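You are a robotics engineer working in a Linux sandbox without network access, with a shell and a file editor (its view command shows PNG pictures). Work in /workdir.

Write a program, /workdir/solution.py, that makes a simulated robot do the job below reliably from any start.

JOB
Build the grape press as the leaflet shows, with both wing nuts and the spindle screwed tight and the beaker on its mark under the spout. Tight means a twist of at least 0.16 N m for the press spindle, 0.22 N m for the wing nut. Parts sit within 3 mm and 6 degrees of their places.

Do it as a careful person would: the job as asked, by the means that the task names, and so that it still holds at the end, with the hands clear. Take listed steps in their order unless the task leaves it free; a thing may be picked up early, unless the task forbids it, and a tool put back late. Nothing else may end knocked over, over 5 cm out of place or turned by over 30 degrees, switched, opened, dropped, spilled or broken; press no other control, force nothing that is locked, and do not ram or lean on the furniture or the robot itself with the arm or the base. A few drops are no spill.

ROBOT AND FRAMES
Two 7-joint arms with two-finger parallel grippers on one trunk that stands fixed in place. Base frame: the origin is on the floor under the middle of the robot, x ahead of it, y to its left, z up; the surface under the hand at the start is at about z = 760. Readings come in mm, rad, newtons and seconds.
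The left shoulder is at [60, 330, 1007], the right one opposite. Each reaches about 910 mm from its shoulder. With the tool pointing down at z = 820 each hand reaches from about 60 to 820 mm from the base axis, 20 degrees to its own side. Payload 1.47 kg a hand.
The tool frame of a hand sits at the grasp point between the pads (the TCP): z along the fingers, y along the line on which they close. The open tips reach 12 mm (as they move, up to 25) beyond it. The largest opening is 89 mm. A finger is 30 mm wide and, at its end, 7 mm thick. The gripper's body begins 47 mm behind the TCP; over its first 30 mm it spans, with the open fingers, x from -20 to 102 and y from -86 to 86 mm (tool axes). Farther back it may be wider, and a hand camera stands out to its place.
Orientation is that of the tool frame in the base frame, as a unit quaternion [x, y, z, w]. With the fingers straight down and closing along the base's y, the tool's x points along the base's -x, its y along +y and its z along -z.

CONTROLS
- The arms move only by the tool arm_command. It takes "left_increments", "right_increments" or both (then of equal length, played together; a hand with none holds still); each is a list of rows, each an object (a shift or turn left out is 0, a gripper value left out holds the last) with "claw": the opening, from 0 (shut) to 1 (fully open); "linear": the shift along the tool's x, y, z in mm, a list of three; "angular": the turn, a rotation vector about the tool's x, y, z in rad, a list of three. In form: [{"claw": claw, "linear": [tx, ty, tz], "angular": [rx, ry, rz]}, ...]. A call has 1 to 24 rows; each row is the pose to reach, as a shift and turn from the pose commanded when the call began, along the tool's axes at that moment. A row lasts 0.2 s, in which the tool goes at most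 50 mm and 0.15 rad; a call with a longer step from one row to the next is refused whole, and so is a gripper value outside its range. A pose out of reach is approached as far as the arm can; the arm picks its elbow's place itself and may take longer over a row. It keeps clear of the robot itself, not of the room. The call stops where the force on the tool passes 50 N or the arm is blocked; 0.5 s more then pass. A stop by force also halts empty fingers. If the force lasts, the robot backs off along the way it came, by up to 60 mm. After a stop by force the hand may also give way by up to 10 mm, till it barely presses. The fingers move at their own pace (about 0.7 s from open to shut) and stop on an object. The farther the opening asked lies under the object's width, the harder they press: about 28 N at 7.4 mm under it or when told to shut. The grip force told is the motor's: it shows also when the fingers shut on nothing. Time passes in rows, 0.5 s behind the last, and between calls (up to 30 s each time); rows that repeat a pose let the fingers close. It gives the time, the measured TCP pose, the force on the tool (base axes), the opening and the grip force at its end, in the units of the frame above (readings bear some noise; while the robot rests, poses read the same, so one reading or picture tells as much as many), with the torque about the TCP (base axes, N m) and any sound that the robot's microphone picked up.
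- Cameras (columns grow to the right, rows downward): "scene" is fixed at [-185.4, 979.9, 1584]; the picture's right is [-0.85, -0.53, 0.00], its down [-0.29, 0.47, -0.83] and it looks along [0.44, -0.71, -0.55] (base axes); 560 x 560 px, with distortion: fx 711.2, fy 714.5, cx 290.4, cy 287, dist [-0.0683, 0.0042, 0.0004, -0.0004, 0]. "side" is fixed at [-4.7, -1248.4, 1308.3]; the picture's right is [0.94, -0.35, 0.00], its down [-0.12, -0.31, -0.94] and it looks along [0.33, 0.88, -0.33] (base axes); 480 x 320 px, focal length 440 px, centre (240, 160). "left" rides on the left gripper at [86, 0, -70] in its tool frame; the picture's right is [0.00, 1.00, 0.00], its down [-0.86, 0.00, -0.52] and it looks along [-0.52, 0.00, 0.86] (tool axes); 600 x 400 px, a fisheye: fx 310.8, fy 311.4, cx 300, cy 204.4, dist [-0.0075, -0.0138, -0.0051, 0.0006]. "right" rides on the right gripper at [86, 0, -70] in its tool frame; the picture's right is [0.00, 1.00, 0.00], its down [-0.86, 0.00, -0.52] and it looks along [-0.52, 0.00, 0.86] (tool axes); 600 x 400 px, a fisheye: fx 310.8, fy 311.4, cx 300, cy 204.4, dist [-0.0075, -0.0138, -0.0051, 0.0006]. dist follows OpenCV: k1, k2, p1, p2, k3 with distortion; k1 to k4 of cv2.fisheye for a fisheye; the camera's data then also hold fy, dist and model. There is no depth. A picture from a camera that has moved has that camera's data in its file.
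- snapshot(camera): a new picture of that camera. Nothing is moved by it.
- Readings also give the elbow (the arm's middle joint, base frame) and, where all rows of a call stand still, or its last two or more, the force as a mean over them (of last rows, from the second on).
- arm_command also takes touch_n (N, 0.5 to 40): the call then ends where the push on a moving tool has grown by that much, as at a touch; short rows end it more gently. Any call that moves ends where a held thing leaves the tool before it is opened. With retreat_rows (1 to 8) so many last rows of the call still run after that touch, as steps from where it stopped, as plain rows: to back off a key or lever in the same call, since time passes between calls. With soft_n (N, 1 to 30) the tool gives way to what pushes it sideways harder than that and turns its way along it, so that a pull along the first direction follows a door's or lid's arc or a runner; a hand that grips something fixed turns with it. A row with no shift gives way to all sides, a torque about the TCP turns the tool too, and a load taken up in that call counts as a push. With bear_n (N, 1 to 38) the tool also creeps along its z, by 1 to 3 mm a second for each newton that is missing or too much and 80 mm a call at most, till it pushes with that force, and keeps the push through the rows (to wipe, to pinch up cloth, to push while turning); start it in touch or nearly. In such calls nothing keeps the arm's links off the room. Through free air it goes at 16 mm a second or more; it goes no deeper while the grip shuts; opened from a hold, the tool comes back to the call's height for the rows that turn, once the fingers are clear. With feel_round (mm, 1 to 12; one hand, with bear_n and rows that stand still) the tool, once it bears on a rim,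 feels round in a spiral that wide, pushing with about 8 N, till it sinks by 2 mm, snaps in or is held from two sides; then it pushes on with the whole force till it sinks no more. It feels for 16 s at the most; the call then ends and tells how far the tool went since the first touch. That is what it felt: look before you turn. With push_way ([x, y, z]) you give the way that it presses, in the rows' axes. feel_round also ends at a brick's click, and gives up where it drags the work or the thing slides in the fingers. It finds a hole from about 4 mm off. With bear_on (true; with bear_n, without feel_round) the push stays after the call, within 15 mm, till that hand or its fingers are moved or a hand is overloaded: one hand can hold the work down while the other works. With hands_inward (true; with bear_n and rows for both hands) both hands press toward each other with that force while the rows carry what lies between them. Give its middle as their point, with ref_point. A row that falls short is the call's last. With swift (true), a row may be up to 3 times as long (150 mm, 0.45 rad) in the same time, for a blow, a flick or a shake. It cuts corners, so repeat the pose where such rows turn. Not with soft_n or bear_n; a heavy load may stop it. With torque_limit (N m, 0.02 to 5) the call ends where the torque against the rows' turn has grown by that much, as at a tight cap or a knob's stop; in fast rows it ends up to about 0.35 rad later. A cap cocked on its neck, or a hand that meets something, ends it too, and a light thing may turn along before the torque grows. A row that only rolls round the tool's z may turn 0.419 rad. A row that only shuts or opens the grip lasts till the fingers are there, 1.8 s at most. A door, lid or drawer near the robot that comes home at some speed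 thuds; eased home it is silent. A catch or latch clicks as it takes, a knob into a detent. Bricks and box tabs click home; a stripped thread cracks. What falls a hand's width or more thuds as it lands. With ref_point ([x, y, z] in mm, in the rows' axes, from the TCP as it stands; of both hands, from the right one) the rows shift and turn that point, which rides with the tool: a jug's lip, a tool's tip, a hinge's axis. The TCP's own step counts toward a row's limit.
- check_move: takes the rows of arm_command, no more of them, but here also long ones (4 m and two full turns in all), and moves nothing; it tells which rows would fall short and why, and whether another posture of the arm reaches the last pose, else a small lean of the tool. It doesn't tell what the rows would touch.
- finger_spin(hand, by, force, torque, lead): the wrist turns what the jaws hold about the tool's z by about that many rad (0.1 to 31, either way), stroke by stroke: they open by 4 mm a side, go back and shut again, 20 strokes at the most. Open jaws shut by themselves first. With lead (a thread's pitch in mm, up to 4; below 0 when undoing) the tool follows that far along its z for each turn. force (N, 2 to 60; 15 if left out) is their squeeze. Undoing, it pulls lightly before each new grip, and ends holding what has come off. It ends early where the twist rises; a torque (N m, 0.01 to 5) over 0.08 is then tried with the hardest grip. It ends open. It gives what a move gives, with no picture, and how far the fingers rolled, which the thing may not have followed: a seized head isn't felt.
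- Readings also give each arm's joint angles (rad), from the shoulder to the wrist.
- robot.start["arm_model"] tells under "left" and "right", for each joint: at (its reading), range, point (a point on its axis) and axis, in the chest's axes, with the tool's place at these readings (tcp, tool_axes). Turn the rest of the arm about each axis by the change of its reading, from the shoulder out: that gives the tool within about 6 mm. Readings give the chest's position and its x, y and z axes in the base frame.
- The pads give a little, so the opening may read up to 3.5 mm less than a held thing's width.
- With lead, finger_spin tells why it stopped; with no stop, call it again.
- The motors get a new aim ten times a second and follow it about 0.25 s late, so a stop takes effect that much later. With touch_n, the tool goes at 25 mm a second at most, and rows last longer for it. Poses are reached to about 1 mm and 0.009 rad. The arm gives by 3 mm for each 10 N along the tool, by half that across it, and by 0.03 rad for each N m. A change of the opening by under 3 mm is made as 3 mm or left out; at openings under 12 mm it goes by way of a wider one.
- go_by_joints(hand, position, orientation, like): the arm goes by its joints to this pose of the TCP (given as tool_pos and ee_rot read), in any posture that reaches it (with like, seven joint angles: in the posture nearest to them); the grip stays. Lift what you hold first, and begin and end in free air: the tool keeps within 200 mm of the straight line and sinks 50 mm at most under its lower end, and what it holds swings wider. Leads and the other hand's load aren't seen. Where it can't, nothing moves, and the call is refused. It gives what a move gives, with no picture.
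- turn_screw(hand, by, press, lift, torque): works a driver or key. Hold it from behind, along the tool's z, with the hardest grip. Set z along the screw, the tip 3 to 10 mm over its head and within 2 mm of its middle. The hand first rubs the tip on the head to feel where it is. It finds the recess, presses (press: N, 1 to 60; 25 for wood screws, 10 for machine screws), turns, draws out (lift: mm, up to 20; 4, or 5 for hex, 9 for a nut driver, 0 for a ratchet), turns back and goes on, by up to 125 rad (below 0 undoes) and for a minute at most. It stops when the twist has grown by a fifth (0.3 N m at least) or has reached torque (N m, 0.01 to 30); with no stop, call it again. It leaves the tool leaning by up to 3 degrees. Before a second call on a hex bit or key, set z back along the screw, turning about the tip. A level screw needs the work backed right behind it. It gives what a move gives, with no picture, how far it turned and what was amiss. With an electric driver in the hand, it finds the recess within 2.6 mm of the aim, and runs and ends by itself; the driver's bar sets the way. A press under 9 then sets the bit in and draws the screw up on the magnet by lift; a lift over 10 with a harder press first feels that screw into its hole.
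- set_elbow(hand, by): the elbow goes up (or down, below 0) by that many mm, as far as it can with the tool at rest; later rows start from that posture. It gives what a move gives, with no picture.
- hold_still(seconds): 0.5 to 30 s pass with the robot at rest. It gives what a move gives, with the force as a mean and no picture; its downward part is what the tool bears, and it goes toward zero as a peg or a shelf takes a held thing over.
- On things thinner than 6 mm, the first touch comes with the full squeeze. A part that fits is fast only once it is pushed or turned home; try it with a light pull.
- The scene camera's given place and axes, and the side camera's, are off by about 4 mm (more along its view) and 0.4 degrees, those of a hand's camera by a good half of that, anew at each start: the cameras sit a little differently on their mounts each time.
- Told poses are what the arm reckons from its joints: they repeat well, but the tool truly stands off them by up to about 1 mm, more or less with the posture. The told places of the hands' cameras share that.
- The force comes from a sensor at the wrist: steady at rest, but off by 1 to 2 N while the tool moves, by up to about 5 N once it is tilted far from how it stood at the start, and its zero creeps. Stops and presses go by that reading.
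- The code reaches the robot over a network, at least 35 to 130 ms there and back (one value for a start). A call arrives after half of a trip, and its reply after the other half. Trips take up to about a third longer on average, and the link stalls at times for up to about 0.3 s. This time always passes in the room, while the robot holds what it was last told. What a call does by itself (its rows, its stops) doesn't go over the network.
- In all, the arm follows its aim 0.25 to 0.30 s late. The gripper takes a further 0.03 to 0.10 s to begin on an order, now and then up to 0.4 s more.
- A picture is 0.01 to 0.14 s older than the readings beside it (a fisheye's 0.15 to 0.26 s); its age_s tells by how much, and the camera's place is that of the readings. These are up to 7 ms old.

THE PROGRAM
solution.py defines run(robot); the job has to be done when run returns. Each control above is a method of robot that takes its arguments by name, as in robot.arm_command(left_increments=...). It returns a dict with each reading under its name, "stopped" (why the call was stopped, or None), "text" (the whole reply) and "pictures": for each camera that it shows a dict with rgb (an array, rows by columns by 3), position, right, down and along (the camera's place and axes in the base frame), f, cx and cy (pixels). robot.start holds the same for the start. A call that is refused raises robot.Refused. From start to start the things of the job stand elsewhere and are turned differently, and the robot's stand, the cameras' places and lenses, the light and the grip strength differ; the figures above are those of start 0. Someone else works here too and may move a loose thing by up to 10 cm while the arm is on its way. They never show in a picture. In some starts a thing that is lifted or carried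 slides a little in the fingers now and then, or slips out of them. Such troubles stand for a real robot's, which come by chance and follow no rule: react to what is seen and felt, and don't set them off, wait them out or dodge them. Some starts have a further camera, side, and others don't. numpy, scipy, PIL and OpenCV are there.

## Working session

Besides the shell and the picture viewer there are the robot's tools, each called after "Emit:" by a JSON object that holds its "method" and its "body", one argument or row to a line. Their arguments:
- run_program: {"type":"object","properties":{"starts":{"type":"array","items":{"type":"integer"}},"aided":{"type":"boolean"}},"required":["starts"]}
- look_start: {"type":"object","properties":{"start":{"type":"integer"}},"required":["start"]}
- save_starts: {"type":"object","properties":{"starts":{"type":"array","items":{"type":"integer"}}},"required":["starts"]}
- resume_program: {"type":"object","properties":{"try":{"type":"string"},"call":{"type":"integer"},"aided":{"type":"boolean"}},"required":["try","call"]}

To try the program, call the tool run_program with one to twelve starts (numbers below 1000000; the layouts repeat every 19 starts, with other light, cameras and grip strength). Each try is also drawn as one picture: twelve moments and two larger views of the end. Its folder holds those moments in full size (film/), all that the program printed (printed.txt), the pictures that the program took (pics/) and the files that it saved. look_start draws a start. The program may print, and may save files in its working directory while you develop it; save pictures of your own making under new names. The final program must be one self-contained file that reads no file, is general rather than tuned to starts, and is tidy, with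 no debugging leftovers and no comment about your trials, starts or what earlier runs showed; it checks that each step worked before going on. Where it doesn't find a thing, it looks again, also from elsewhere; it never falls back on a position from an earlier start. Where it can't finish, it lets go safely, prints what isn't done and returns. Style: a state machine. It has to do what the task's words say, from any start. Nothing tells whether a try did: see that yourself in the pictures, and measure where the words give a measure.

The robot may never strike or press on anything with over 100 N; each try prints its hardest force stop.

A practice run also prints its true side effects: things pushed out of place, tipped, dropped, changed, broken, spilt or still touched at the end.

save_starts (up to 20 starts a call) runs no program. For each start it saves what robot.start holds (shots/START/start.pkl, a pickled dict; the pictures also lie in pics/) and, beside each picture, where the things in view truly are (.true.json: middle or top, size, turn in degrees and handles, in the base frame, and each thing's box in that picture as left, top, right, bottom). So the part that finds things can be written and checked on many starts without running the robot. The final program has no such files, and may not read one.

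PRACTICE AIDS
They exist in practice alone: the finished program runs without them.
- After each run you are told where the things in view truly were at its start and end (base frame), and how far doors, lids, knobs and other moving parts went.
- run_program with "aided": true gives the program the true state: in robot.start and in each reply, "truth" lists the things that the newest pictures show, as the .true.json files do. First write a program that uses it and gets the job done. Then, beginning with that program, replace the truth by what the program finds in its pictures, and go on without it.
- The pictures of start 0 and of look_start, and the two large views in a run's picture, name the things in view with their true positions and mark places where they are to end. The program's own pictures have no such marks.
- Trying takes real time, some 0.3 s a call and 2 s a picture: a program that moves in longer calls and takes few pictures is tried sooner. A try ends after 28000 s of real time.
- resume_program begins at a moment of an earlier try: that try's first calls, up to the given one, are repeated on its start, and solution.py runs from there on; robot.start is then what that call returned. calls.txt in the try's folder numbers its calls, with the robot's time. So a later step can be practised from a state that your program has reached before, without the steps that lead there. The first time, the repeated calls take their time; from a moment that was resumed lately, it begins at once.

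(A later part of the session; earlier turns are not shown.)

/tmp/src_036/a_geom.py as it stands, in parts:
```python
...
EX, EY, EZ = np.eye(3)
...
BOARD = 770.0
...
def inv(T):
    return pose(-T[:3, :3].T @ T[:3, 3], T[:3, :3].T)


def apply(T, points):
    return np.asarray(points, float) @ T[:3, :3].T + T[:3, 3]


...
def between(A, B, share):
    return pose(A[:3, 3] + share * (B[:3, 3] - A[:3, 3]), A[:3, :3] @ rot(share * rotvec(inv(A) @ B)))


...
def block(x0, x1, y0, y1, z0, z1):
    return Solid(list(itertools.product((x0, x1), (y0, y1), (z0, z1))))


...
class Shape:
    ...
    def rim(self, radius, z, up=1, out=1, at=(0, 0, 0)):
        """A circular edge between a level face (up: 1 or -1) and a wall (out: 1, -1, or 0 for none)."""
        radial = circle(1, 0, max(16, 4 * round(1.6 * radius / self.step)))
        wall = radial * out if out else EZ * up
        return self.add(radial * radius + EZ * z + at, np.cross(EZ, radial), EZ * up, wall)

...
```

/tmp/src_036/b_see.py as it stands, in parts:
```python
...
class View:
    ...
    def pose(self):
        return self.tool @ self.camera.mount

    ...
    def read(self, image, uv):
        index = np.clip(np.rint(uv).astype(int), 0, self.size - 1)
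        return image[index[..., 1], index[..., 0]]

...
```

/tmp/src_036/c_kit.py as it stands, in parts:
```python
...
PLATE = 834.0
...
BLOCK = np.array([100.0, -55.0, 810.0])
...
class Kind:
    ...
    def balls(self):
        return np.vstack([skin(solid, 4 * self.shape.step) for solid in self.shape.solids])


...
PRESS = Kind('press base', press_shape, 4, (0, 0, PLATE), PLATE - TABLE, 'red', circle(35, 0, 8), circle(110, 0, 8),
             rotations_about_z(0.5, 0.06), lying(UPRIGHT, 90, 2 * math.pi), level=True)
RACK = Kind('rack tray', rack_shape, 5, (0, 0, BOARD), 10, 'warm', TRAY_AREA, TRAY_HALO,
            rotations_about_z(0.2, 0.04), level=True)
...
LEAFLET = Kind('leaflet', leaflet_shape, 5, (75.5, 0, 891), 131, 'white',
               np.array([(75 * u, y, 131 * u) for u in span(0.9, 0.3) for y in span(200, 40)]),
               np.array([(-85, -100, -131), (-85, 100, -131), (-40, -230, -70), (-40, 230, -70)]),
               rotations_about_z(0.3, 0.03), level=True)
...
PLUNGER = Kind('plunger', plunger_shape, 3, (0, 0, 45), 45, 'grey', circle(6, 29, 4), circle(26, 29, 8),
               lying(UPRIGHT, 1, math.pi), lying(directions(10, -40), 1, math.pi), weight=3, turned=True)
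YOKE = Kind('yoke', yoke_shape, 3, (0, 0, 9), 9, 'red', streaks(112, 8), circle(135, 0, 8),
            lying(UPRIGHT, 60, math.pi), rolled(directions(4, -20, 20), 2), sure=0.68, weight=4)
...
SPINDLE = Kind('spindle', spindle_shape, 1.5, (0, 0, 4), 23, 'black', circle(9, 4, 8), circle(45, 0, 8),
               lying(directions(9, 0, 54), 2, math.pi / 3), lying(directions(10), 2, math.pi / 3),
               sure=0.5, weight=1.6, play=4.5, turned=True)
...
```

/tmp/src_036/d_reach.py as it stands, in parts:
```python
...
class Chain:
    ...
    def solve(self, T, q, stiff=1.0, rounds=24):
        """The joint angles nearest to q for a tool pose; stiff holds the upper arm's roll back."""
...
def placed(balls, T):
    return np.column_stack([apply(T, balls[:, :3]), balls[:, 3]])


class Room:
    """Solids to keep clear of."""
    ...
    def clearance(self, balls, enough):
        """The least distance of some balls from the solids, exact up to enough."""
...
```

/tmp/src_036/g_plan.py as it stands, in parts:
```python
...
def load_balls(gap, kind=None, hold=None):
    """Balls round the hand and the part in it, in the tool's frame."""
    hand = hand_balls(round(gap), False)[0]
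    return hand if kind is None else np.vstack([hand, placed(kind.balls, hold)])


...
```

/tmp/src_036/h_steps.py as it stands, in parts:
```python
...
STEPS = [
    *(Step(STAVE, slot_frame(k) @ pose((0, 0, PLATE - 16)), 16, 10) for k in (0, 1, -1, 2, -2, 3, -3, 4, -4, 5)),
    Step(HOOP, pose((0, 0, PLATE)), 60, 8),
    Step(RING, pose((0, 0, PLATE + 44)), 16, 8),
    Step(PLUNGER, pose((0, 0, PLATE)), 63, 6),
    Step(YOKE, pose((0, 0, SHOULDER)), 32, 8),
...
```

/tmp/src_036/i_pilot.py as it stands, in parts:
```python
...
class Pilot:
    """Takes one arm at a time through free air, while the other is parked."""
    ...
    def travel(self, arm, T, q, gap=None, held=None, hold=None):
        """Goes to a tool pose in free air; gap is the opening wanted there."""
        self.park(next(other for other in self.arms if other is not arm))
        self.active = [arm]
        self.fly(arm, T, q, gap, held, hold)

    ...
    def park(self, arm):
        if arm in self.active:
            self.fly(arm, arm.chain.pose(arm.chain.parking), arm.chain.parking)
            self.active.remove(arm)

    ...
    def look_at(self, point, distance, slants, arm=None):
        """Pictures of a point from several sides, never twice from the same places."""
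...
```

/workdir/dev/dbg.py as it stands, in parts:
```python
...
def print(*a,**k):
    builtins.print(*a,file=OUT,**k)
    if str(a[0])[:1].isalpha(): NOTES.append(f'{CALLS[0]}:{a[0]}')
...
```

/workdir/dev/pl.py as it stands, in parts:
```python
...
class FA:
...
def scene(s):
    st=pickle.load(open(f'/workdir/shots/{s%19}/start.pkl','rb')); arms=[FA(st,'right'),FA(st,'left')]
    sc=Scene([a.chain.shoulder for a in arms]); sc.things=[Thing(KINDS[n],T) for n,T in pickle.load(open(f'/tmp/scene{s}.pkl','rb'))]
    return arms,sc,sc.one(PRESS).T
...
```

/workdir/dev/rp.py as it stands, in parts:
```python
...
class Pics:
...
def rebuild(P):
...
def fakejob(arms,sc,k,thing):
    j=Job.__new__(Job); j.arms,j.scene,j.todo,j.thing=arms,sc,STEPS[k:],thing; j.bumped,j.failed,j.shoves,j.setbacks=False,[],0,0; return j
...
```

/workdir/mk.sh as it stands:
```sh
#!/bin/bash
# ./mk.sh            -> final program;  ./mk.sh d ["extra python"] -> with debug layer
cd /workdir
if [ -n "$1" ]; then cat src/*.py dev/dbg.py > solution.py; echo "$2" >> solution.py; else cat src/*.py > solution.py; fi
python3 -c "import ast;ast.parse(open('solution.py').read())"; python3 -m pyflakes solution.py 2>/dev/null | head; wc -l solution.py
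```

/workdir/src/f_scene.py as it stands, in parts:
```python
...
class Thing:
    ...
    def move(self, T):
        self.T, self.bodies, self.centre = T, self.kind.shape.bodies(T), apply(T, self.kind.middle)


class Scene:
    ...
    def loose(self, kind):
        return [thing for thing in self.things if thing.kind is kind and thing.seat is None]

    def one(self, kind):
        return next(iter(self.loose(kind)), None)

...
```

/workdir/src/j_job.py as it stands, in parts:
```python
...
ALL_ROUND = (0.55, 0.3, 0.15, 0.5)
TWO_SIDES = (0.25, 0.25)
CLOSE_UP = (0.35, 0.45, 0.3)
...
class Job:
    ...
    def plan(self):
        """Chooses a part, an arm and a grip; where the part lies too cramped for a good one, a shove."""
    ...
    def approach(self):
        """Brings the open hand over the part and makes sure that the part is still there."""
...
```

```bash
cd /workdir; cat > /tmp/trav.py <<'E'
exec(open('/workdir/dev/rp.py').read())
class KA(FA):
    def setup(s,rim): s.q=s.chain.parking.copy(); s.aim=s.T=s.chain.pose(s.q); s.gap=89; s.rim=rim; s.low=99
    def at(s,q): s.q=q; s.aim=s.T=s.chain.pose(q); s.low=min(s.low,s.rim.clearance(np.vstack([placed(load_balls(s.gap),s.T),s.chain.balls(q)]),99))
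    def glide(s,*Ts,gap=None,**k):
        if gap: s.gap=gap
        for T in Ts:
            a=s.aim
            for u in (0.34,0.67,1):
                q=s.chain.solve(between(a,T,u),s.q,stiff=40)
                if q is not None: s.at(q)
        return True
    def swing(s,q,T=None):
        for x in np.linspace(s.q,q,25): s.at(x)
        return True
    def look(s): return 1
for s in map(int,sys.argv[1:]):
    try: arms,sc=rebuild(Pics(sorted(os.path.basename(r) for r in glob.glob('/workdir/runs/03[036]_*') if int(r.split('start')[1])%19==s)[-1])); pr=sc.one(PRESS).T
    except AssertionError: arms,sc,pr=scene(s)
    if not sc.loose(SPINDLE): sc.things+=scene(s)[1].loose(SPINDLE)
    R=sc.one(RACK).T; rim=Room([block(120,540,190,430,760,940).at(R)]); bad=[]
    for a in arms: a.__class__=KA; a.setup(rim)
    P=Pilot(arms,sc); right,left=arms; n=[]
    keep=sc.things; sc.things=[t for t in keep if t.kind in (PRESS,LEAFLET)]
    n.append(len(P.look_at(apply(pr,(0,0,PLATE)),280,ALL_ROUND,left))); n.append(len(P.look_at(apply(pr,(0,0,PLATE)),280,ALL_ROUND,right)))
    P.phase+=0.6; n.append(len(P.look_at(pr[:3,3]+(-35,290,BOARD),330,TWO_SIDES,left))); sc.things=keep
    n.append(len(P.look_at(apply(R,BLOCK-20*EZ),230,(0.35,0.35),left)))
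    for k,step in enumerate(STEPS):
        if not sc.loose(step.kind): bad.append('no '+step.kind.name); continue
        th=min(sc.loose(step.kind),key=lambda t:math.dist(t.centre,pr[:3,3]))
        if step.kind in (PLUNGER,YOKE,SPINDLE) or k==9:
            n.append(len(P.look_at(th.centre,200+th.kind.radius,CLOSE_UP)))
            j=fakejob(arms,sc,k,th); j.plan(); c=j.carry
            for what in ('from look','park','from park','carry','back'):
                try:
                    if what=='park': P.park(c.arm)
                    elif what.startswith('from'): P.travel(c.arm,c.approach[-1],c.q_pick,c.grip.width+10)
                    elif what=='carry': c.arm.glide(c.approach[0],c.lift[0]); P.travel(c.arm,c.lower[-1],c.q_place,None,th,inv(c.grip.T))
                    else: P.travel(c.arm,c.lift[-1],c.q_pick,None,th,inv(c.grip.T)); c.arm.glide(c.lift[0],c.approach[-1])
                except Trouble as e: bad.append((step.kind.name,what,str(e)[:20]))
        th.move(pr@step.seat); th.seat=step.seat
    print(s,n,'rim %.0f'%min(a.low for a in arms),bad,flush=True)
E
(OPENBLAS_NUM_THREADS=1 timeout -s INT 570 python3 /tmp/trav.py 0 1 2 3 4 5 6 7 8 > /tmp/o1.txt 2>&1 &  OPENBLAS_NUM_THREADS=1 timeout -s INT 570 python3 /tmp/trav.py 9 10 11 12 13 14 15 16 17 18 > /tmp/o2.txt 2>&1; wait); cat /tmp/o1.txt /tmp/o2.txt
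```

```text
0 [4, 4, 2, 2, 3, 3, 3, 3] rim 24 []
1 [4, 4, 2, 2, 3, 3, 3, 3] rim 17 []
2 [4, 4, 2, 2, 3, 3, 3, 3] rim 29 [('spindle', 'back', 'the left arm was sto')]
3 [4, 4, 2, 2, 3, 3, 3, 3] rim 30 []
4 [4, 4, 2, 2, 3, 3, 3, 3] rim 52 []
5 [4, 4, 2, 2, 3, 3, 3, 3] rim 32 []
6 [4, 4, 2, 2, 3, 3, 3, 3] rim 15 [('plunger', 'back', 'the left arm was sto')]
7 [4, 4, 2, 2, 3, 3, 3, 3] rim 22 []
8 [4, 4, 2, 2, 3, 3, 3, 3] rim 30 []
9 [4, 4, 2, 2, 3, 3, 3, 3] rim 34 []
10 [4, 4, 2, 2, 3, 3, 3, 3] rim 32 []
11 [4, 4, 2, 2, 3, 3, 3, 3] rim 32 []
12 [4, 4, 2, 2, 3, 3, 3, 3] rim 44 []
13 [4, 4, 2, 2, 3, 3, 3, 3] rim 36 []
14 [4, 4, 2, 2, 3, 3, 3, 3] rim 25 [('spindle', 'back', 'the left arm was sto')]
15 [4, 4, 2, 2, 3, 3, 3, 3] rim 14 []
16 [4, 4, 2, 2, 3, 3, 3, 3] rim 19 [('spindle', 'back', 'the left arm was sto')]
17 [4, 4, 2, 2, 3, 3, 3, 2] rim 22 []
18 [3, 4, 2, 2, 3, 3, 3, 3] rim 27 []
```

```bash
cd /workdir; sed -i "s/except Trouble as e: bad.append((step.kind.name,what,str(e)\[:20\]))/except Trouble as e: bad.append((step.kind.name,what,str(e)[:20],c.arm.q,c.q_pick,apart(c.arm.T,c.lift[-1]),apart(c.arm.chain.pose(c.q_pick),c.lift[-1]),apart(c.approach[-1],c.lift[-1])))/" /tmp/trav.py; (OPENBLAS_NUM_THREADS=1 timeout -s INT 570 python3 /tmp/trav.py 2 6 > /tmp/o1.txt 2>&1 &  OPENBLAS_NUM_THREADS=1 timeout -s INT 570 python3 /tmp/trav.py 14 16 > /tmp/o2.txt 2>&1; wait); cat /tmp/o1.txt /tmp/o2.txt
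```

```text
2 [4, 4, 2, 2, 3, 3, 3, 3] rim 29 [('spindle', 'back', 'the left arm was sto', array([ 0.66,  0.78, -0.  ,  1.02, -0.25,  1.81, -2.8 ]), array([ 0.66,  0.78, -0.  ,  1.02, -0.25,  1.81, -2.8 ]), (93.7469153773102, 9.364362280657011e-05), (93.7469153773102, 9.364362280657011e-05), (93.77778249780421, 0.0))]
6 [4, 4, 2, 2, 3, 3, 3, 3] rim 15 [('plunger', 'back', 'the left arm was sto', array([ 0.  ,  0.36, -0.  ,  1.75,  0.  ,  1.03, -1.67]), array([ 0.  ,  0.36, -0.  ,  1.75,  0.  ,  1.03, -1.67]), (150.02304744886993, 4.02141433874633e-05), (150.02304744886993, 4.02141433874633e-05), (150.00000000023795, 0.0))]
14 [4, 4, 2, 2, 3, 3, 3, 3] rim 25 [('spindle', 'back', 'the left arm was sto', array([ 0.44,  0.25, -0.17,  2.14, -0.09,  0.33,  2.3 ]), array([ 0.44,  0.25, -0.17,  2.14, -0.09,  0.33,  2.3 ]), (130.4697958941332, 0.00039838547116579265), (130.4697958941332, 0.00039838547116579265), (130.4548448318349, 0.0))]
16 [4, 4, 2, 2, 3, 3, 3, 3] rim 19 [('spindle', 'back', 'the left arm was sto', array([ 0.52,  0.59, -0.  ,  1.27, -0.16,  1.66, -0.38]), array([ 0.52,  0.59, -0.  ,  1.27, -0.16,  1.66, -0.38]), (66.45434497424218, 4.37440840732561e-05), (66.45434497424218, 4.37440840732561e-05), (66.47302317481892, 0.0))]
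```

```bash
cd /workdir; ./mk.sh; python3 /tmp/lint.py; awk 'length>120' src/*.py; rm -rf /tmp/src_042; cp -r src /tmp/src_042
```

```text
2449 solution.py
undefined []
unused []
unread attrs []
```

Emit:
{"method": "run_program", "body": {
  "starts": [155,156,157,158,159,160,161,162,163,164,165,170],
  "aided": false
}}

```text
start 155: the program ran to its end; ended at 1357 s after 762 calls; force stops 0; side effects: none; picture: runs/042_start155/film.png
truly, at the start (base frame, mm): grape press base middle [400.0, -132.0, 862.0], turned -91.0 degrees; oak stave middle [286.0, 276.0, 808.0], turned -92.0 degrees; oak stave middle [284.0, 224.0, 808.0], turned -92.0 degrees; oak stave middle [282.0, 172.0, 808.0], turned -92.0 degrees; oak stave middle [280.0, 120.0, 808.0], turned -92.0 degrees; oak stave middle [278.0, 68.0, 808.0], turned -92.0 degrees; oak stave middle [341.0, 273.0, 808.0], turned -92.0 degrees; oak stave middle [339.0, 221.0, 808.0], turned -92.0 degrees; oak stave middle [337.0, 169.0, 808.0], turned -92.0 degrees; oak stave middle [335.0, 118.0, 808.0], turned -92.0 degrees; oak stave middle [333.0, 66.0, 808.0], turned -92.0 degrees; pressing plunger middle [497.0, 248.0, 808.0], turned 169.0 degrees; press yoke middle [397.0, 167.0, 779.0], turned -92.0 degrees; lower hoop middle [287.0, -363.0, 778.0], turned 10.0 degrees; top ring middle [481.0, -377.0, 779.0], turned -91.0 degrees; juice beaker middle [477.0, -559.0, 785.0], turned 13.0 degrees
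truly, at the end (base frame, mm): grape press base middle [399.0, -133.0, 862.0], turned -91.0 degrees; oak stave middle [374.0, -132.0, 856.0], turned 89.0 degrees; oak stave middle [385.0, -99.0, 856.0], turned -127.0 degrees; oak stave middle [413.0, -80.0, 856.0], turned -163.0 degrees; oak stave middle [448.0, -81.0, 856.0], turned 161.0 degrees; oak stave middle [475.0, -101.0, 856.0], turned -55.0 degrees; oak stave middle [384.0, -165.0, 856.0], turned 125.0 degrees; oak stave middle [411.0, -186.0, 856.0], turned 160.0 degrees; oak stave middle [446.0, -187.0, 856.0], turned 17.0 degrees; oak stave middle [474.0, -167.0, 856.0], turned 53.0 degrees; oak stave middle [486.0, -135.0, 856.0], turned -91.0 degrees; pressing plunger middle [430.0, -134.0, 872.0], turned 173.0 degrees; press yoke middle [430.0, -134.0, 941.0], turned -91.0 degrees; lower hoop middle [431.0, -133.0, 842.0], turned 179.0 degrees; top ring middle [430.0, -135.0, 887.0], turned 178.0 degrees; juice beaker middle [312.0, -131.0, 790.0], turned 110.0 degrees
The grape press is built.

start 156: the program ran to its end; ended at 1373 s after 795 calls; force stops 0; side effects: none; picture: runs/042_start156/film.png
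truly, at the start (base frame, mm): grape press base middle [473.0, -170.0, 862.0], turned -90.0 degrees; oak stave middle [325.0, 219.0, 808.0], turned -90.0 degrees; oak stave middle [326.0, 167.0, 808.0], turned -90.0 degrees; oak stave middle [326.0, 115.0, 808.0], turned -90.0 degrees; oak stave middle [326.0, 63.0, 808.0], turned -90.0 degrees; oak stave middle [327.0, 11.0, 808.0], turned -90.0 degrees; oak stave middle [380.0, 219.0, 808.0], turned -90.0 degrees; oak stave middle [381.0, 167.0, 808.0], turned -90.0 degrees; oak stave middle [381.0, 115.0, 808.0], turned -90.0 degrees; oak stave middle [381.0, 63.0, 808.0], turned -90.0 degrees; oak stave middle [382.0, 11.0, 808.0], turned -90.0 degrees; pressing plunger middle [548.0, 149.0, 808.0], turned -25.0 degrees; press yoke middle [441.0, 116.0, 779.0], turned -90.0 degrees; lower hoop middle [323.0, -421.0, 778.0], turned -91.0 degrees; top ring middle [535.0, -394.0, 779.0], turned -166.0 degrees; juice beaker middle [539.0, -608.0, 784.0], turned -173.0 degrees
truly, at the end (base frame, mm): grape press base middle [474.0, -170.0, 862.0], turned -90.0 degrees; oak stave middle [448.0, -170.0, 856.0], turned 90.0 degrees; oak stave middle [459.0, -137.0, 856.0], turned -126.0 degrees; oak stave middle [487.0, -117.0, 856.0], turned 18.0 degrees; oak stave middle [522.0, -117.0, 856.0], turned -18.0 degrees; oak stave middle [549.0, -137.0, 856.0], turned -54.0 degrees; oak stave middle [459.0, -203.0, 856.0], turned 126.0 degrees; oak stave middle [487.0, -223.0, 856.0], turned 162.0 degrees; oak stave middle [521.0, -223.0, 856.0], turned 18.0 degrees; oak stave middle [549.0, -203.0, 856.0], turned 54.0 degrees; oak stave middle [560.0, -170.0, 856.0], turned -90.0 degrees; pressing plunger middle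 [504.0, -171.0, 872.0], turned 153.0 degrees; press yoke middle [504.0, -171.0, 941.0], turned -90.0 degrees; lower hoop middle [504.0, -169.0, 842.0], turned 180.0 degrees; top ring middle [505.0, -171.0, 887.0], turned 179.0 degrees; juice beaker middle [387.0, -170.0, 790.0], turned -107.0 degrees
plunger, approach: it is not where it was
The grape press is built.

start 157: the program ran to its end; ended at 1583 s after 937 calls; force stops 0; side effects: none; picture: runs/042_start157/film.png
truly, at the start (base frame, mm): grape press base middle [489.0, -132.0, 862.0], turned -92.0 degrees; oak stave middle [382.0, 289.0, 808.0], turned -93.0 degrees; oak stave middle [380.0, 237.0, 808.0], turned -93.0 degrees; oak stave middle [377.0, 185.0, 808.0], turned -93.0 degrees; oak stave middle [374.0, 133.0, 808.0], turned -93.0 degrees; oak stave middle [372.0, 81.0, 808.0], turned -93.0 degrees; oak stave middle [437.0, 286.0, 808.0], turned -93.0 degrees; oak stave middle [435.0, 234.0, 808.0], turned -93.0 degrees; oak stave middle [432.0, 182.0, 808.0], turned -93.0 degrees; oak stave middle [429.0, 130.0, 808.0], turned -93.0 degrees; oak stave middle [427.0, 78.0, 808.0], turned -93.0 degrees; pressing plunger middle [593.0, 257.0, 808.0], turned 98.0 degrees; press yoke middle [492.0, 179.0, 779.0], turned -93.0 degrees; lower hoop middle [426.0, -381.0, 778.0], turned -89.0 degrees; top ring middle [582.0, -378.0, 779.0], turned -89.0 degrees; juice beaker middle [551.0, -563.0, 785.0], turned -28.0 degrees
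truly, at the end (base frame, mm): grape press base middle [489.0, -131.0, 862.0], turned -92.0 degrees; oak stave middle [464.0, -130.0, 856.0], turned -92.0 degrees; oak stave middle [476.0, -98.0, 856.0], turned -128.0 degrees; oak stave middle [504.0, -79.0, 856.0], turned 16.0 degrees; oak stave middle [539.0, -80.0, 856.0], turned -20.0 degrees; oak stave middle [566.0, -101.0, 856.0], turned -56.0 degrees; oak stave middle [473.0, -163.0, 856.0], turned 124.0 degrees; oak stave middle [501.0, -185.0, 856.0], turned 160.0 degrees; oak stave middle [535.0, -186.0, 856.0], turned 16.0 degrees; oak stave middle [563.0, -167.0, 856.0], turned 52.0 degrees; oak stave middle [576.0, -134.0, 856.0], turned -92.0 degrees; pressing plunger middle [520.0, -132.0, 872.0], turned 98.0 degrees; press yoke middle [520.0, -132.0, 941.0], turned 88.0 degrees; lower hoop middle [520.0, -132.0, 842.0], turned -2.0 degrees; top ring middle [520.0, -134.0, 887.0], turned 177.0 degrees; juice beaker middle [402.0, -128.0, 790.0], turned 21.0 degrees
wing nut, seat: it does not go in
spindle, approach: it is not where it was
The grape press is built.

start 158: the program ran to its end; ended at 1499 s after 897 calls; force stops 0; side effects: none; picture: runs/042_start158/film.png
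truly, at the start (base frame, mm): grape press base middle [485.0, -52.0, 862.0], turned -91.0 degrees; oak stave middle [378.0, 324.0, 808.0], turned -90.0 degrees; oak stave middle [378.0, 272.0, 808.0], turned -90.0 degrees; oak stave middle [378.0, 220.0, 808.0], turned -90.0 degrees; oak stave middle [378.0, 168.0, 808.0], turned -90.0 degrees; oak stave middle [378.0, 116.0, 808.0], turned -90.0 degrees; oak stave middle [433.0, 324.0, 808.0], turned -90.0 degrees; oak stave middle [433.0, 272.0, 808.0], turned -90.0 degrees; oak stave middle [433.0, 220.0, 808.0], turned -90.0 degrees; oak stave middle [433.0, 168.0, 808.0], turned -90.0 degrees; oak stave middle [433.0, 116.0, 808.0], turned -90.0 degrees; pressing plunger middle [622.0, 332.0, 808.0], turned 174.0 degrees; press yoke middle [493.0, 220.0, 779.0], turned -90.0 degrees; lower hoop middle [425.0, -322.0, 778.0], turned -90.0 degrees; top ring middle [581.0, -322.0, 779.0], turned -90.0 degrees; juice beaker middle [588.0, -461.0, 790.0], turned -90.0 degrees
truly, at the end (base frame, mm): grape press base middle [486.0, -51.0, 862.0], turned -91.0 degrees; oak stave middle [460.0, -50.0, 856.0], turned 89.0 degrees; oak stave middle [471.0, -18.0, 856.0], turned -126.0 degrees; oak stave middle [500.0, 2.0, 856.0], turned 17.0 degrees; oak stave middle [534.0, 1.0, 856.0], turned -19.0 degrees; oak stave middle [562.0, -20.0, 856.0], turned -55.0 degrees; oak stave middle [470.0, -84.0, 856.0], turned 125.0 degrees; oak stave middle [498.0, -104.0, 856.0], turned 161.0 degrees; oak stave middle [532.0, -105.0, 856.0], turned 17.0 degrees; oak stave middle [560.0, -85.0, 856.0], turned 53.0 degrees; oak stave middle [572.0, -52.0, 856.0], turned -91.0 degrees; pressing plunger middle [516.0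, -51.0, 872.0], turned 173.0 degrees; press yoke middle [516.0, -52.0, 941.0], turned -91.0 degrees; lower hoop middle [517.0, -51.0, 842.0], turned 179.0 degrees; top ring middle [516.0, -50.0, 887.0], turned 178.0 degrees; juice beaker middle [398.0, -48.0, 790.0], turned 147.0 degrees
spindle, check: it does not sit right
The grape press is built.

start 159: the program ran to its end; ended at 1643 s after 917 calls; force stops 0; side effects: none; picture: runs/042_start159/film.png
truly, at the start (base frame, mm): grape press base middle [450.0, -28.0, 862.0], turned -87.0 degrees; oak stave middle [328.0, 374.0, 808.0], turned -90.0 degrees; oak stave middle [328.0, 322.0, 808.0], turned -90.0 degrees; oak stave middle [328.0, 270.0, 808.0], turned -90.0 degrees; oak stave middle [328.0, 218.0, 808.0], turned -90.0 degrees; oak stave middle [328.0, 166.0, 808.0], turned -90.0 degrees; oak stave middle [383.0, 374.0, 808.0], turned -90.0 degrees; oak stave middle [383.0, 322.0, 808.0], turned -90.0 degrees; oak stave middle [383.0, 270.0, 808.0], turned -90.0 degrees; oak stave middle [383.0, 218.0, 808.0], turned -90.0 degrees; oak stave middle [383.0, 166.0, 808.0], turned -90.0 degrees; pressing plunger middle [543.0, 340.0, 808.0], turned -90.0 degrees; press yoke middle [443.0, 270.0, 779.0], turned -90.0 degrees; lower hoop middle [375.0, -272.0, 778.0], turned -90.0 degrees; top ring middle [531.0, -272.0, 779.0], turned -90.0 degrees; juice beaker middle [537.0, -428.0, 790.0], turned 22.0 degrees
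truly, at the end (base frame, mm): grape press base middle [451.0, -28.0, 862.0], turned -87.0 degrees; oak stave middle [425.0, -29.0, 856.0], turned -87.0 degrees; oak stave middle [434.0, 4.0, 856.0], turned -123.0 degrees; oak stave middle [461.0, 26.0, 856.0], turned 21.0 degrees; oak stave middle [495.0, 28.0, 856.0], turned -15.0 degrees; oak stave middle [524.0, 9.0, 856.0], turned -51.0 degrees; oak stave middle [437.0, -62.0, 856.0], turned -51.0 degrees; oak stave middle [466.0, -80.0, 856.0], turned 165.0 degrees; oak stave middle [501.0, -78.0, 856.0], turned 21.0 degrees; oak stave middle [527.0, -57.0, 856.0], turned 57.0 degrees; oak stave middle [537.0, -23.0, 856.0], turned -87.0 degrees; pressing plunger middle [480.0, -27.0, 872.0], turned -81.0 degrees; press yoke middle [481.0, -27.0, 941.0], turned -87.0 degrees; lower hoop middle [481.0, -26.0, 842.0], turned -177.0 degrees; top ring middle [482.0, -27.0, 887.0], turned -178.0 degrees; juice beaker middle [362.0, -32.0, 790.0], turned -109.0 degrees
wing nut, seat: it has left the fingers
wing nut, transport: the right arm was stopped on its way
The grape press is built.

start 160: the program ran to its end; ended at 1525 s after 917 calls; force stops 0; side effects: none; picture: runs/042_start160/film.png
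truly, at the start (base frame, mm): grape press base middle [513.0, -178.0, 862.0], turned -94.0 degrees; oak stave middle [378.0, 224.0, 808.0], turned -90.0 degrees; oak stave middle [378.0, 172.0, 808.0], turned -90.0 degrees; oak stave middle [378.0, 120.0, 808.0], turned -90.0 degrees; oak stave middle [378.0, 68.0, 808.0], turned -90.0 degrees; oak stave middle [378.0, 16.0, 808.0], turned -90.0 degrees; oak stave middle [433.0, 224.0, 808.0], turned -90.0 degrees; oak stave middle [433.0, 172.0, 808.0], turned -90.0 degrees; oak stave middle [433.0, 120.0, 808.0], turned -90.0 degrees; oak stave middle [433.0, 68.0, 808.0], turned -90.0 degrees; oak stave middle [433.0, 16.0, 808.0], turned -90.0 degrees; pressing plunger middle [593.0, 190.0, 808.0], turned -90.0 degrees; press yoke middle [493.0, 120.0, 779.0], turned -90.0 degrees; lower hoop middle [425.0, -422.0, 778.0], turned -90.0 degrees; top ring middle [581.0, -422.0, 779.0], turned -90.0 degrees; juice beaker middle [588.0, -561.0, 790.0], turned -90.0 degrees
truly, at the end (base frame, mm): grape press base middle [513.0, -178.0, 862.0], turned -94.0 degrees; oak stave middle [487.0, -176.0, 856.0], turned 87.0 degrees; oak stave middle [500.0, -143.0, 856.0], turned -130.0 degrees; oak stave middle [530.0, -126.0, 856.0], turned 14.0 degrees; oak stave middle [564.0, -129.0, 856.0], turned -22.0 degrees; oak stave middle [590.0, -151.0, 856.0], turned -58.0 degrees; oak stave middle [496.0, -209.0, 856.0], turned 122.0 degrees; oak stave middle [522.0, -231.0, 856.0], turned 158.0 degrees; oak stave middle [556.0, -234.0, 856.0], turned 14.0 degrees; oak stave middle [586.0, -216.0, 856.0], turned 49.0 degrees; oak stave middle [598.0, -183.0, 856.0], turned -94.0 degrees; pressing plunger middle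 [542.0, -179.0, 872.0], turned 159.0 degrees; press yoke middle [543.0, -179.0, 941.0], turned -94.0 degrees; lower hoop middle [544.0, -179.0, 842.0], turned -4.0 degrees; top ring middle [544.0, -178.0, 888.0], turned 176.0 degrees; juice beaker middle [425.0, -171.0, 790.0], turned 166.0 degrees
plunger, transport: the right arm was stopped on its way
plunger, seat: it does not go in
The grape press is built.

start 161: the program ran to its end; ended at 1113 s after 638 calls; force stops 0; side effects: none; picture: runs/042_start161/film.png
truly, at the start (base frame, mm): grape press base middle [423.0, -70.0, 862.0], turned -90.0 degrees; oak stave middle [273.0, 326.0, 808.0], turned -90.0 degrees; oak stave middle [273.0, 274.0, 808.0], turned -90.0 degrees; oak stave middle [273.0, 222.0, 808.0], turned -90.0 degrees; oak stave middle [273.0, 170.0, 808.0], turned -90.0 degrees; oak stave middle [273.0, 118.0, 808.0], turned -90.0 degrees; oak stave middle [328.0, 326.0, 808.0], turned -90.0 degrees; oak stave middle [328.0, 274.0, 808.0], turned -90.0 degrees; oak stave middle [328.0, 222.0, 808.0], turned -90.0 degrees; oak stave middle [328.0, 170.0, 808.0], turned -90.0 degrees; oak stave middle [328.0, 118.0, 808.0], turned -90.0 degrees; pressing plunger middle [513.0, 277.0, 808.0], turned 102.0 degrees; press yoke middle [388.0, 222.0, 779.0], turned -90.0 degrees; lower hoop middle [276.0, -329.0, 778.0], turned 70.0 degrees; top ring middle [486.0, -337.0, 779.0], turned -89.0 degrees; juice beaker middle [476.0, -493.0, 790.0], turned -177.0 degrees
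truly, at the end (base frame, mm): grape press base middle [423.0, -70.0, 862.0], turned -90.0 degrees; oak stave middle [398.0, -70.0, 856.0], turned -90.0 degrees; oak stave middle [409.0, -37.0, 856.0], turned -126.0 degrees; oak stave middle [437.0, -17.0, 856.0], turned 18.0 degrees; oak stave middle [471.0, -17.0, 856.0], turned -18.0 degrees; oak stave middle [499.0, -37.0, 856.0], turned -54.0 degrees; oak stave middle [408.0, -103.0, 856.0], turned 126.0 degrees; oak stave middle [436.0, -124.0, 856.0], turned 162.0 degrees; oak stave middle [471.0, -124.0, 856.0], turned 18.0 degrees; oak stave middle [499.0, -103.0, 856.0], turned 54.0 degrees; oak stave middle [509.0, -70.0, 856.0], turned -90.0 degrees; pressing plunger middle [453.0, -71.0, 872.0], turned 101.0 degrees; press yoke middle [454.0, -71.0, 941.0], turned -90.0 degrees; lower hoop middle [454.0, -71.0, 842.0], turned 0.0 degrees; top ring middle [455.0, -71.0, 887.0], turned 180.0 degrees; juice beaker middle [476.0, -493.0, 790.0], turned -177.0 degrees
stave, find_press: the press base is nowhere to be seen
top ring, check: it does not sit right
wing nut, find: it is nowhere to be seen
wing nut, find: it is nowhere to be seen
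wing nut, recover: the press is nowhere to be seen
wing nut, find: it is nowhere to be seen
Not done: wing nut, spindle, beaker

start 162: the program ran to its end; ended at 1516 s after 835 calls; force stops 0; side effects: none; picture: runs/042_start162/film.png
truly, at the start (base frame, mm): grape press base middle [446.0, -164.0, 862.0], turned -89.0 degrees; oak stave middle [327.0, 223.0, 808.0], turned -90.0 degrees; oak stave middle [327.0, 171.0, 808.0], turned -90.0 degrees; oak stave middle [328.0, 119.0, 808.0], turned -90.0 degrees; oak stave middle [328.0, 67.0, 808.0], turned -90.0 degrees; oak stave middle [328.0, 15.0, 808.0], turned -90.0 degrees; oak stave middle [382.0, 223.0, 808.0], turned -90.0 degrees; oak stave middle [382.0, 171.0, 808.0], turned -90.0 degrees; oak stave middle [383.0, 119.0, 808.0], turned -90.0 degrees; oak stave middle [383.0, 67.0, 808.0], turned -90.0 degrees; oak stave middle [383.0, 15.0, 808.0], turned -90.0 degrees; pressing plunger middle [557.0, 172.0, 808.0], turned 147.0 degrees; press yoke middle [443.0, 119.0, 779.0], turned -90.0 degrees; lower hoop middle [374.0, -425.0, 778.0], turned -89.0 degrees; top ring middle [530.0, -421.0, 779.0], turned -89.0 degrees; juice beaker middle [476.0, -549.0, 790.0], turned -3.0 degrees
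truly, at the end (base frame, mm): grape press base middle [447.0, -164.0, 862.0], turned -89.0 degrees; oak stave middle [421.0, -165.0, 856.0], turned 91.0 degrees; oak stave middle [432.0, -131.0, 856.0], turned -125.0 degrees; oak stave middle [459.0, -111.0, 856.0], turned 19.0 degrees; oak stave middle [494.0, -110.0, 856.0], turned -17.0 degrees; oak stave middle [522.0, -130.0, 856.0], turned -54.0 degrees; oak stave middle [432.0, -197.0, 856.0], turned 127.0 degrees; oak stave middle [461.0, -217.0, 856.0], turned 163.0 degrees; oak stave middle [495.0, -216.0, 856.0], turned 19.0 degrees; oak stave middle [523.0, -195.0, 856.0], turned 55.0 degrees; oak stave middle [533.0, -162.0, 856.0], turned -90.0 degrees; pressing plunger middle [477.0, -164.0, 872.0], turned 144.0 degrees; press yoke middle [478.0, -164.0, 941.0], turned -89.0 degrees; lower hoop middle [477.0, -163.0, 842.0], turned -179.0 degrees; top ring middle [478.0, -165.0, 887.0], turned 179.0 degrees; juice beaker middle [360.0, -164.0, 790.0], turned -32.0 degrees
wing nut, transport: the right arm was stopped on its way
spindle, approach: it is not where it was
The grape press is built.

start 163: the program ran to its end; ended at 2194 s after 1252 calls; force stops 0; side effects: none; picture: runs/042_start163/film.png
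truly, at the start (base frame, mm): grape press base middle [523.0, -120.0, 862.0], turned -90.0 degrees; oak stave middle [378.0, 274.0, 808.0], turned -90.0 degrees; oak stave middle [378.0, 222.0, 808.0], turned -90.0 degrees; oak stave middle [378.0, 170.0, 808.0], turned -90.0 degrees; oak stave middle [378.0, 118.0, 808.0], turned -90.0 degrees; oak stave middle [378.0, 66.0, 808.0], turned -90.0 degrees; oak stave middle [433.0, 274.0, 808.0], turned -90.0 degrees; oak stave middle [433.0, 222.0, 808.0], turned -90.0 degrees; oak stave middle [433.0, 170.0, 808.0], turned -90.0 degrees; oak stave middle [433.0, 118.0, 808.0], turned -90.0 degrees; oak stave middle [433.0, 66.0, 808.0], turned -90.0 degrees; pressing plunger middle [593.0, 240.0, 808.0], turned -90.0 degrees; press yoke middle [473.0, 126.0, 779.0], turned -94.0 degrees; lower hoop middle [386.0, -361.0, 778.0], turned -12.0 degrees; top ring middle [579.0, -395.0, 779.0], turned -93.0 degrees; juice beaker middle [614.0, -565.0, 783.0], turned -69.0 degrees
truly, at the end (base frame, mm): grape press base middle [523.0, -121.0, 862.0], turned -90.0 degrees; oak stave middle [497.0, -121.0, 856.0], turned 90.0 degrees; oak stave middle [508.0, -88.0, 856.0], turned -126.0 degrees; oak stave middle [535.0, -68.0, 856.0], turned 18.0 degrees; oak stave middle [570.0, -68.0, 856.0], turned -18.0 degrees; oak stave middle [598.0, -88.0, 856.0], turned -54.0 degrees; oak stave middle [507.0, -153.0, 856.0], turned 126.0 degrees; oak stave middle [535.0, -174.0, 856.0], turned -18.0 degrees; oak stave middle [570.0, -174.0, 856.0], turned 18.0 degrees; oak stave middle [598.0, -154.0, 856.0], turned 54.0 degrees; oak stave middle [609.0, -121.0, 856.0], turned -90.0 degrees; pressing plunger middle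 [553.0, -122.0, 872.0], turned -89.0 degrees; press yoke middle [552.0, -122.0, 941.0], turned 90.0 degrees; lower hoop middle [553.0, -121.0, 842.0], turned -180.0 degrees; top ring middle [553.0, -122.0, 887.0], turned 179.0 degrees; juice beaker middle [435.0, -120.0, 790.0], turned 44.0 degrees
stave, transport: the right arm was stopped on its way
stave, align: it has shifted in the fingers
top ring, approach: it is not where it was
spindle, approach: it is not where it was
beaker, seat: it has left the fingers
beaker, find: it is nowhere to be seen
beaker, transport: the left arm was stopped on its way
The grape press is built.

start 164: the program ran to its end; ended at 1413 s after 825 calls; force stops 0; side effects: none; picture: runs/042_start164/film.png
truly, at the start (base frame, mm): grape press base middle [480.0, -204.0, 862.0], turned -92.0 degrees; oak stave middle [378.0, 174.0, 808.0], turned -90.0 degrees; oak stave middle [378.0, 122.0, 808.0], turned -90.0 degrees; oak stave middle [378.0, 70.0, 808.0], turned -90.0 degrees; oak stave middle [378.0, 18.0, 808.0], turned -90.0 degrees; oak stave middle [378.0, -34.0, 808.0], turned -90.0 degrees; oak stave middle [433.0, 174.0, 808.0], turned -90.0 degrees; oak stave middle [433.0, 122.0, 808.0], turned -90.0 degrees; oak stave middle [433.0, 70.0, 808.0], turned -90.0 degrees; oak stave middle [433.0, 18.0, 808.0], turned -90.0 degrees; oak stave middle [433.0, -34.0, 808.0], turned -90.0 degrees; pressing plunger middle [593.0, 112.0, 808.0], turned -15.0 degrees; press yoke middle [493.0, 70.0, 779.0], turned -90.0 degrees; lower hoop middle [425.0, -472.0, 778.0], turned -90.0 degrees; top ring middle [581.0, -472.0, 779.0], turned -90.0 degrees; juice beaker middle [533.0, -659.0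, 784.0], turned -6.0 degrees
truly, at the end (base frame, mm): grape press base middle [480.0, -205.0, 862.0], turned -92.0 degrees; oak stave middle [454.0, -204.0, 856.0], turned 88.0 degrees; oak stave middle [466.0, -171.0, 856.0], turned -128.0 degrees; oak stave middle [494.0, -152.0, 856.0], turned 16.0 degrees; oak stave middle [529.0, -153.0, 856.0], turned -19.0 degrees; oak stave middle [556.0, -174.0, 856.0], turned -56.0 degrees; oak stave middle [463.0, -237.0, 856.0], turned 125.0 degrees; oak stave middle [491.0, -258.0, 856.0], turned 160.0 degrees; oak stave middle [525.0, -259.0, 856.0], turned 16.0 degrees; oak stave middle [553.0, -240.0, 856.0], turned 52.0 degrees; oak stave middle [565.0, -207.0, 856.0], turned -92.0 degrees; pressing plunger middle [510.0, -205.0, 872.0], turned -23.0 degrees; press yoke middle [509.0, -207.0, 941.0], turned -91.0 degrees; lower hoop middle [510.0, -205.0, 842.0], turned -2.0 degrees; top ring middle [511.0, -207.0, 887.0], turned 177.0 degrees; juice beaker middle [392.0, -201.0, 790.0], turned 60.0 degrees
wing nut, transport: the right arm was stopped on its way
The grape press is built.

start 165: the program ran to its end; ended at 1287 s after 729 calls; force stops 0; side effects: none; picture: runs/042_start165/film.png
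truly, at the start (base frame, mm): grape press base middle [423.0, -120.0, 862.0], turned -90.0 degrees; oak stave middle [278.0, 274.0, 808.0], turned -90.0 degrees; oak stave middle [278.0, 222.0, 808.0], turned -90.0 degrees; oak stave middle [278.0, 170.0, 808.0], turned -90.0 degrees; oak stave middle [278.0, 118.0, 808.0], turned -90.0 degrees; oak stave middle [278.0, 66.0, 808.0], turned -90.0 degrees; oak stave middle [333.0, 274.0, 808.0], turned -90.0 degrees; oak stave middle [333.0, 222.0, 808.0], turned -90.0 degrees; oak stave middle [333.0, 170.0, 808.0], turned -90.0 degrees; oak stave middle [333.0, 118.0, 808.0], turned -90.0 degrees; oak stave middle [333.0, 66.0, 808.0], turned -90.0 degrees; pressing plunger middle [493.0, 240.0, 808.0], turned -90.0 degrees; press yoke middle [393.0, 170.0, 779.0], turned -90.0 degrees; lower hoop middle [325.0, -372.0, 778.0], turned -90.0 degrees; top ring middle [481.0, -372.0, 779.0], turned -90.0 degrees; juice beaker middle [488.0, -511.0, 790.0], turned -90.0 degrees
truly, at the end (base frame, mm): grape press base middle [423.0, -120.0, 862.0], turned -90.0 degrees; oak stave middle [397.0, -119.0, 856.0], turned 89.0 degrees; oak stave middle [408.0, -86.0, 856.0], turned -126.0 degrees; oak stave middle [436.0, -66.0, 856.0], turned 18.0 degrees; oak stave middle [471.0, -66.0, 856.0], turned -18.0 degrees; oak stave middle [498.0, -87.0, 856.0], turned -54.0 degrees; oak stave middle [408.0, -153.0, 856.0], turned 126.0 degrees; oak stave middle [436.0, -173.0, 856.0], turned 162.0 degrees; oak stave middle [471.0, -173.0, 856.0], turned 18.0 degrees; oak stave middle [499.0, -152.0, 856.0], turned 54.0 degrees; oak stave middle [509.0, -120.0, 856.0], turned -90.0 degrees; pressing plunger middle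 [453.0, -120.0, 872.0], turned -90.0 degrees; press yoke middle [452.0, -119.0, 941.0], turned -90.0 degrees; lower hoop middle [453.0, -119.0, 842.0], turned 0.0 degrees; top ring middle [452.0, -119.0, 887.0], turned 180.0 degrees; juice beaker middle [337.0, -120.0, 790.0], turned -180.0 degrees
The grape press is built.

start 170: the program ran to its end; ended at 1400 s after 800 calls; force stops 0; side effects: none; picture: runs/042_start170/film.png
truly, at the start (base frame, mm): grape press base middle [460.0, -238.0, 862.0], turned -91.0 degrees; oak stave middle [325.0, 173.0, 808.0], turned -90.0 degrees; oak stave middle [325.0, 121.0, 808.0], turned -90.0 degrees; oak stave middle [324.0, 69.0, 808.0], turned -90.0 degrees; oak stave middle [324.0, 17.0, 808.0], turned -90.0 degrees; oak stave middle [324.0, -35.0, 808.0], turned -90.0 degrees; oak stave middle [380.0, 173.0, 808.0], turned -90.0 degrees; oak stave middle [380.0, 121.0, 808.0], turned -90.0 degrees; oak stave middle [379.0, 69.0, 808.0], turned -90.0 degrees; oak stave middle [379.0, 17.0, 808.0], turned -90.0 degrees; oak stave middle [379.0, -35.0, 808.0], turned -90.0 degrees; pressing plunger middle [540.0, 138.0, 808.0], turned -90.0 degrees; press yoke middle [439.0, 68.0, 779.0], turned -90.0 degrees; lower hoop middle [375.0, -472.0, 778.0], turned -90.0 degrees; top ring middle [531.0, -472.0, 779.0], turned -90.0 degrees; juice beaker middle [497.0, -663.0, 783.0], turned -14.0 degrees
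truly, at the end (base frame, mm): grape press base middle [461.0, -239.0, 862.0], turned -91.0 degrees; oak stave middle [436.0, -238.0, 856.0], turned 89.0 degrees; oak stave middle [447.0, -205.0, 856.0], turned -127.0 degrees; oak stave middle [475.0, -186.0, 856.0], turned 17.0 degrees; oak stave middle [510.0, -186.0, 856.0], turned -19.0 degrees; oak stave middle [537.0, -207.0, 856.0], turned -56.0 degrees; oak stave middle [445.0, -271.0, 856.0], turned 125.0 degrees; oak stave middle [473.0, -292.0, 856.0], turned 161.0 degrees; oak stave middle [507.0, -292.0, 856.0], turned 17.0 degrees; oak stave middle [535.0, -273.0, 856.0], turned 53.0 degrees; oak stave middle [547.0, -240.0, 856.0], turned -91.0 degrees; pressing plunger middle [492.0, -239.0, 872.0], turned -31.0 degrees; press yoke middle [492.0, -239.0, 941.0], turned -91.0 degrees; lower hoop middle [492.0, -238.0, 842.0], turned 179.0 degrees; top ring middle [492.0, -241.0, 887.0], turned 178.0 degrees; juice beaker middle [374.0, -236.0, 790.0], turned 42.0 degrees
The grape press is built.
```

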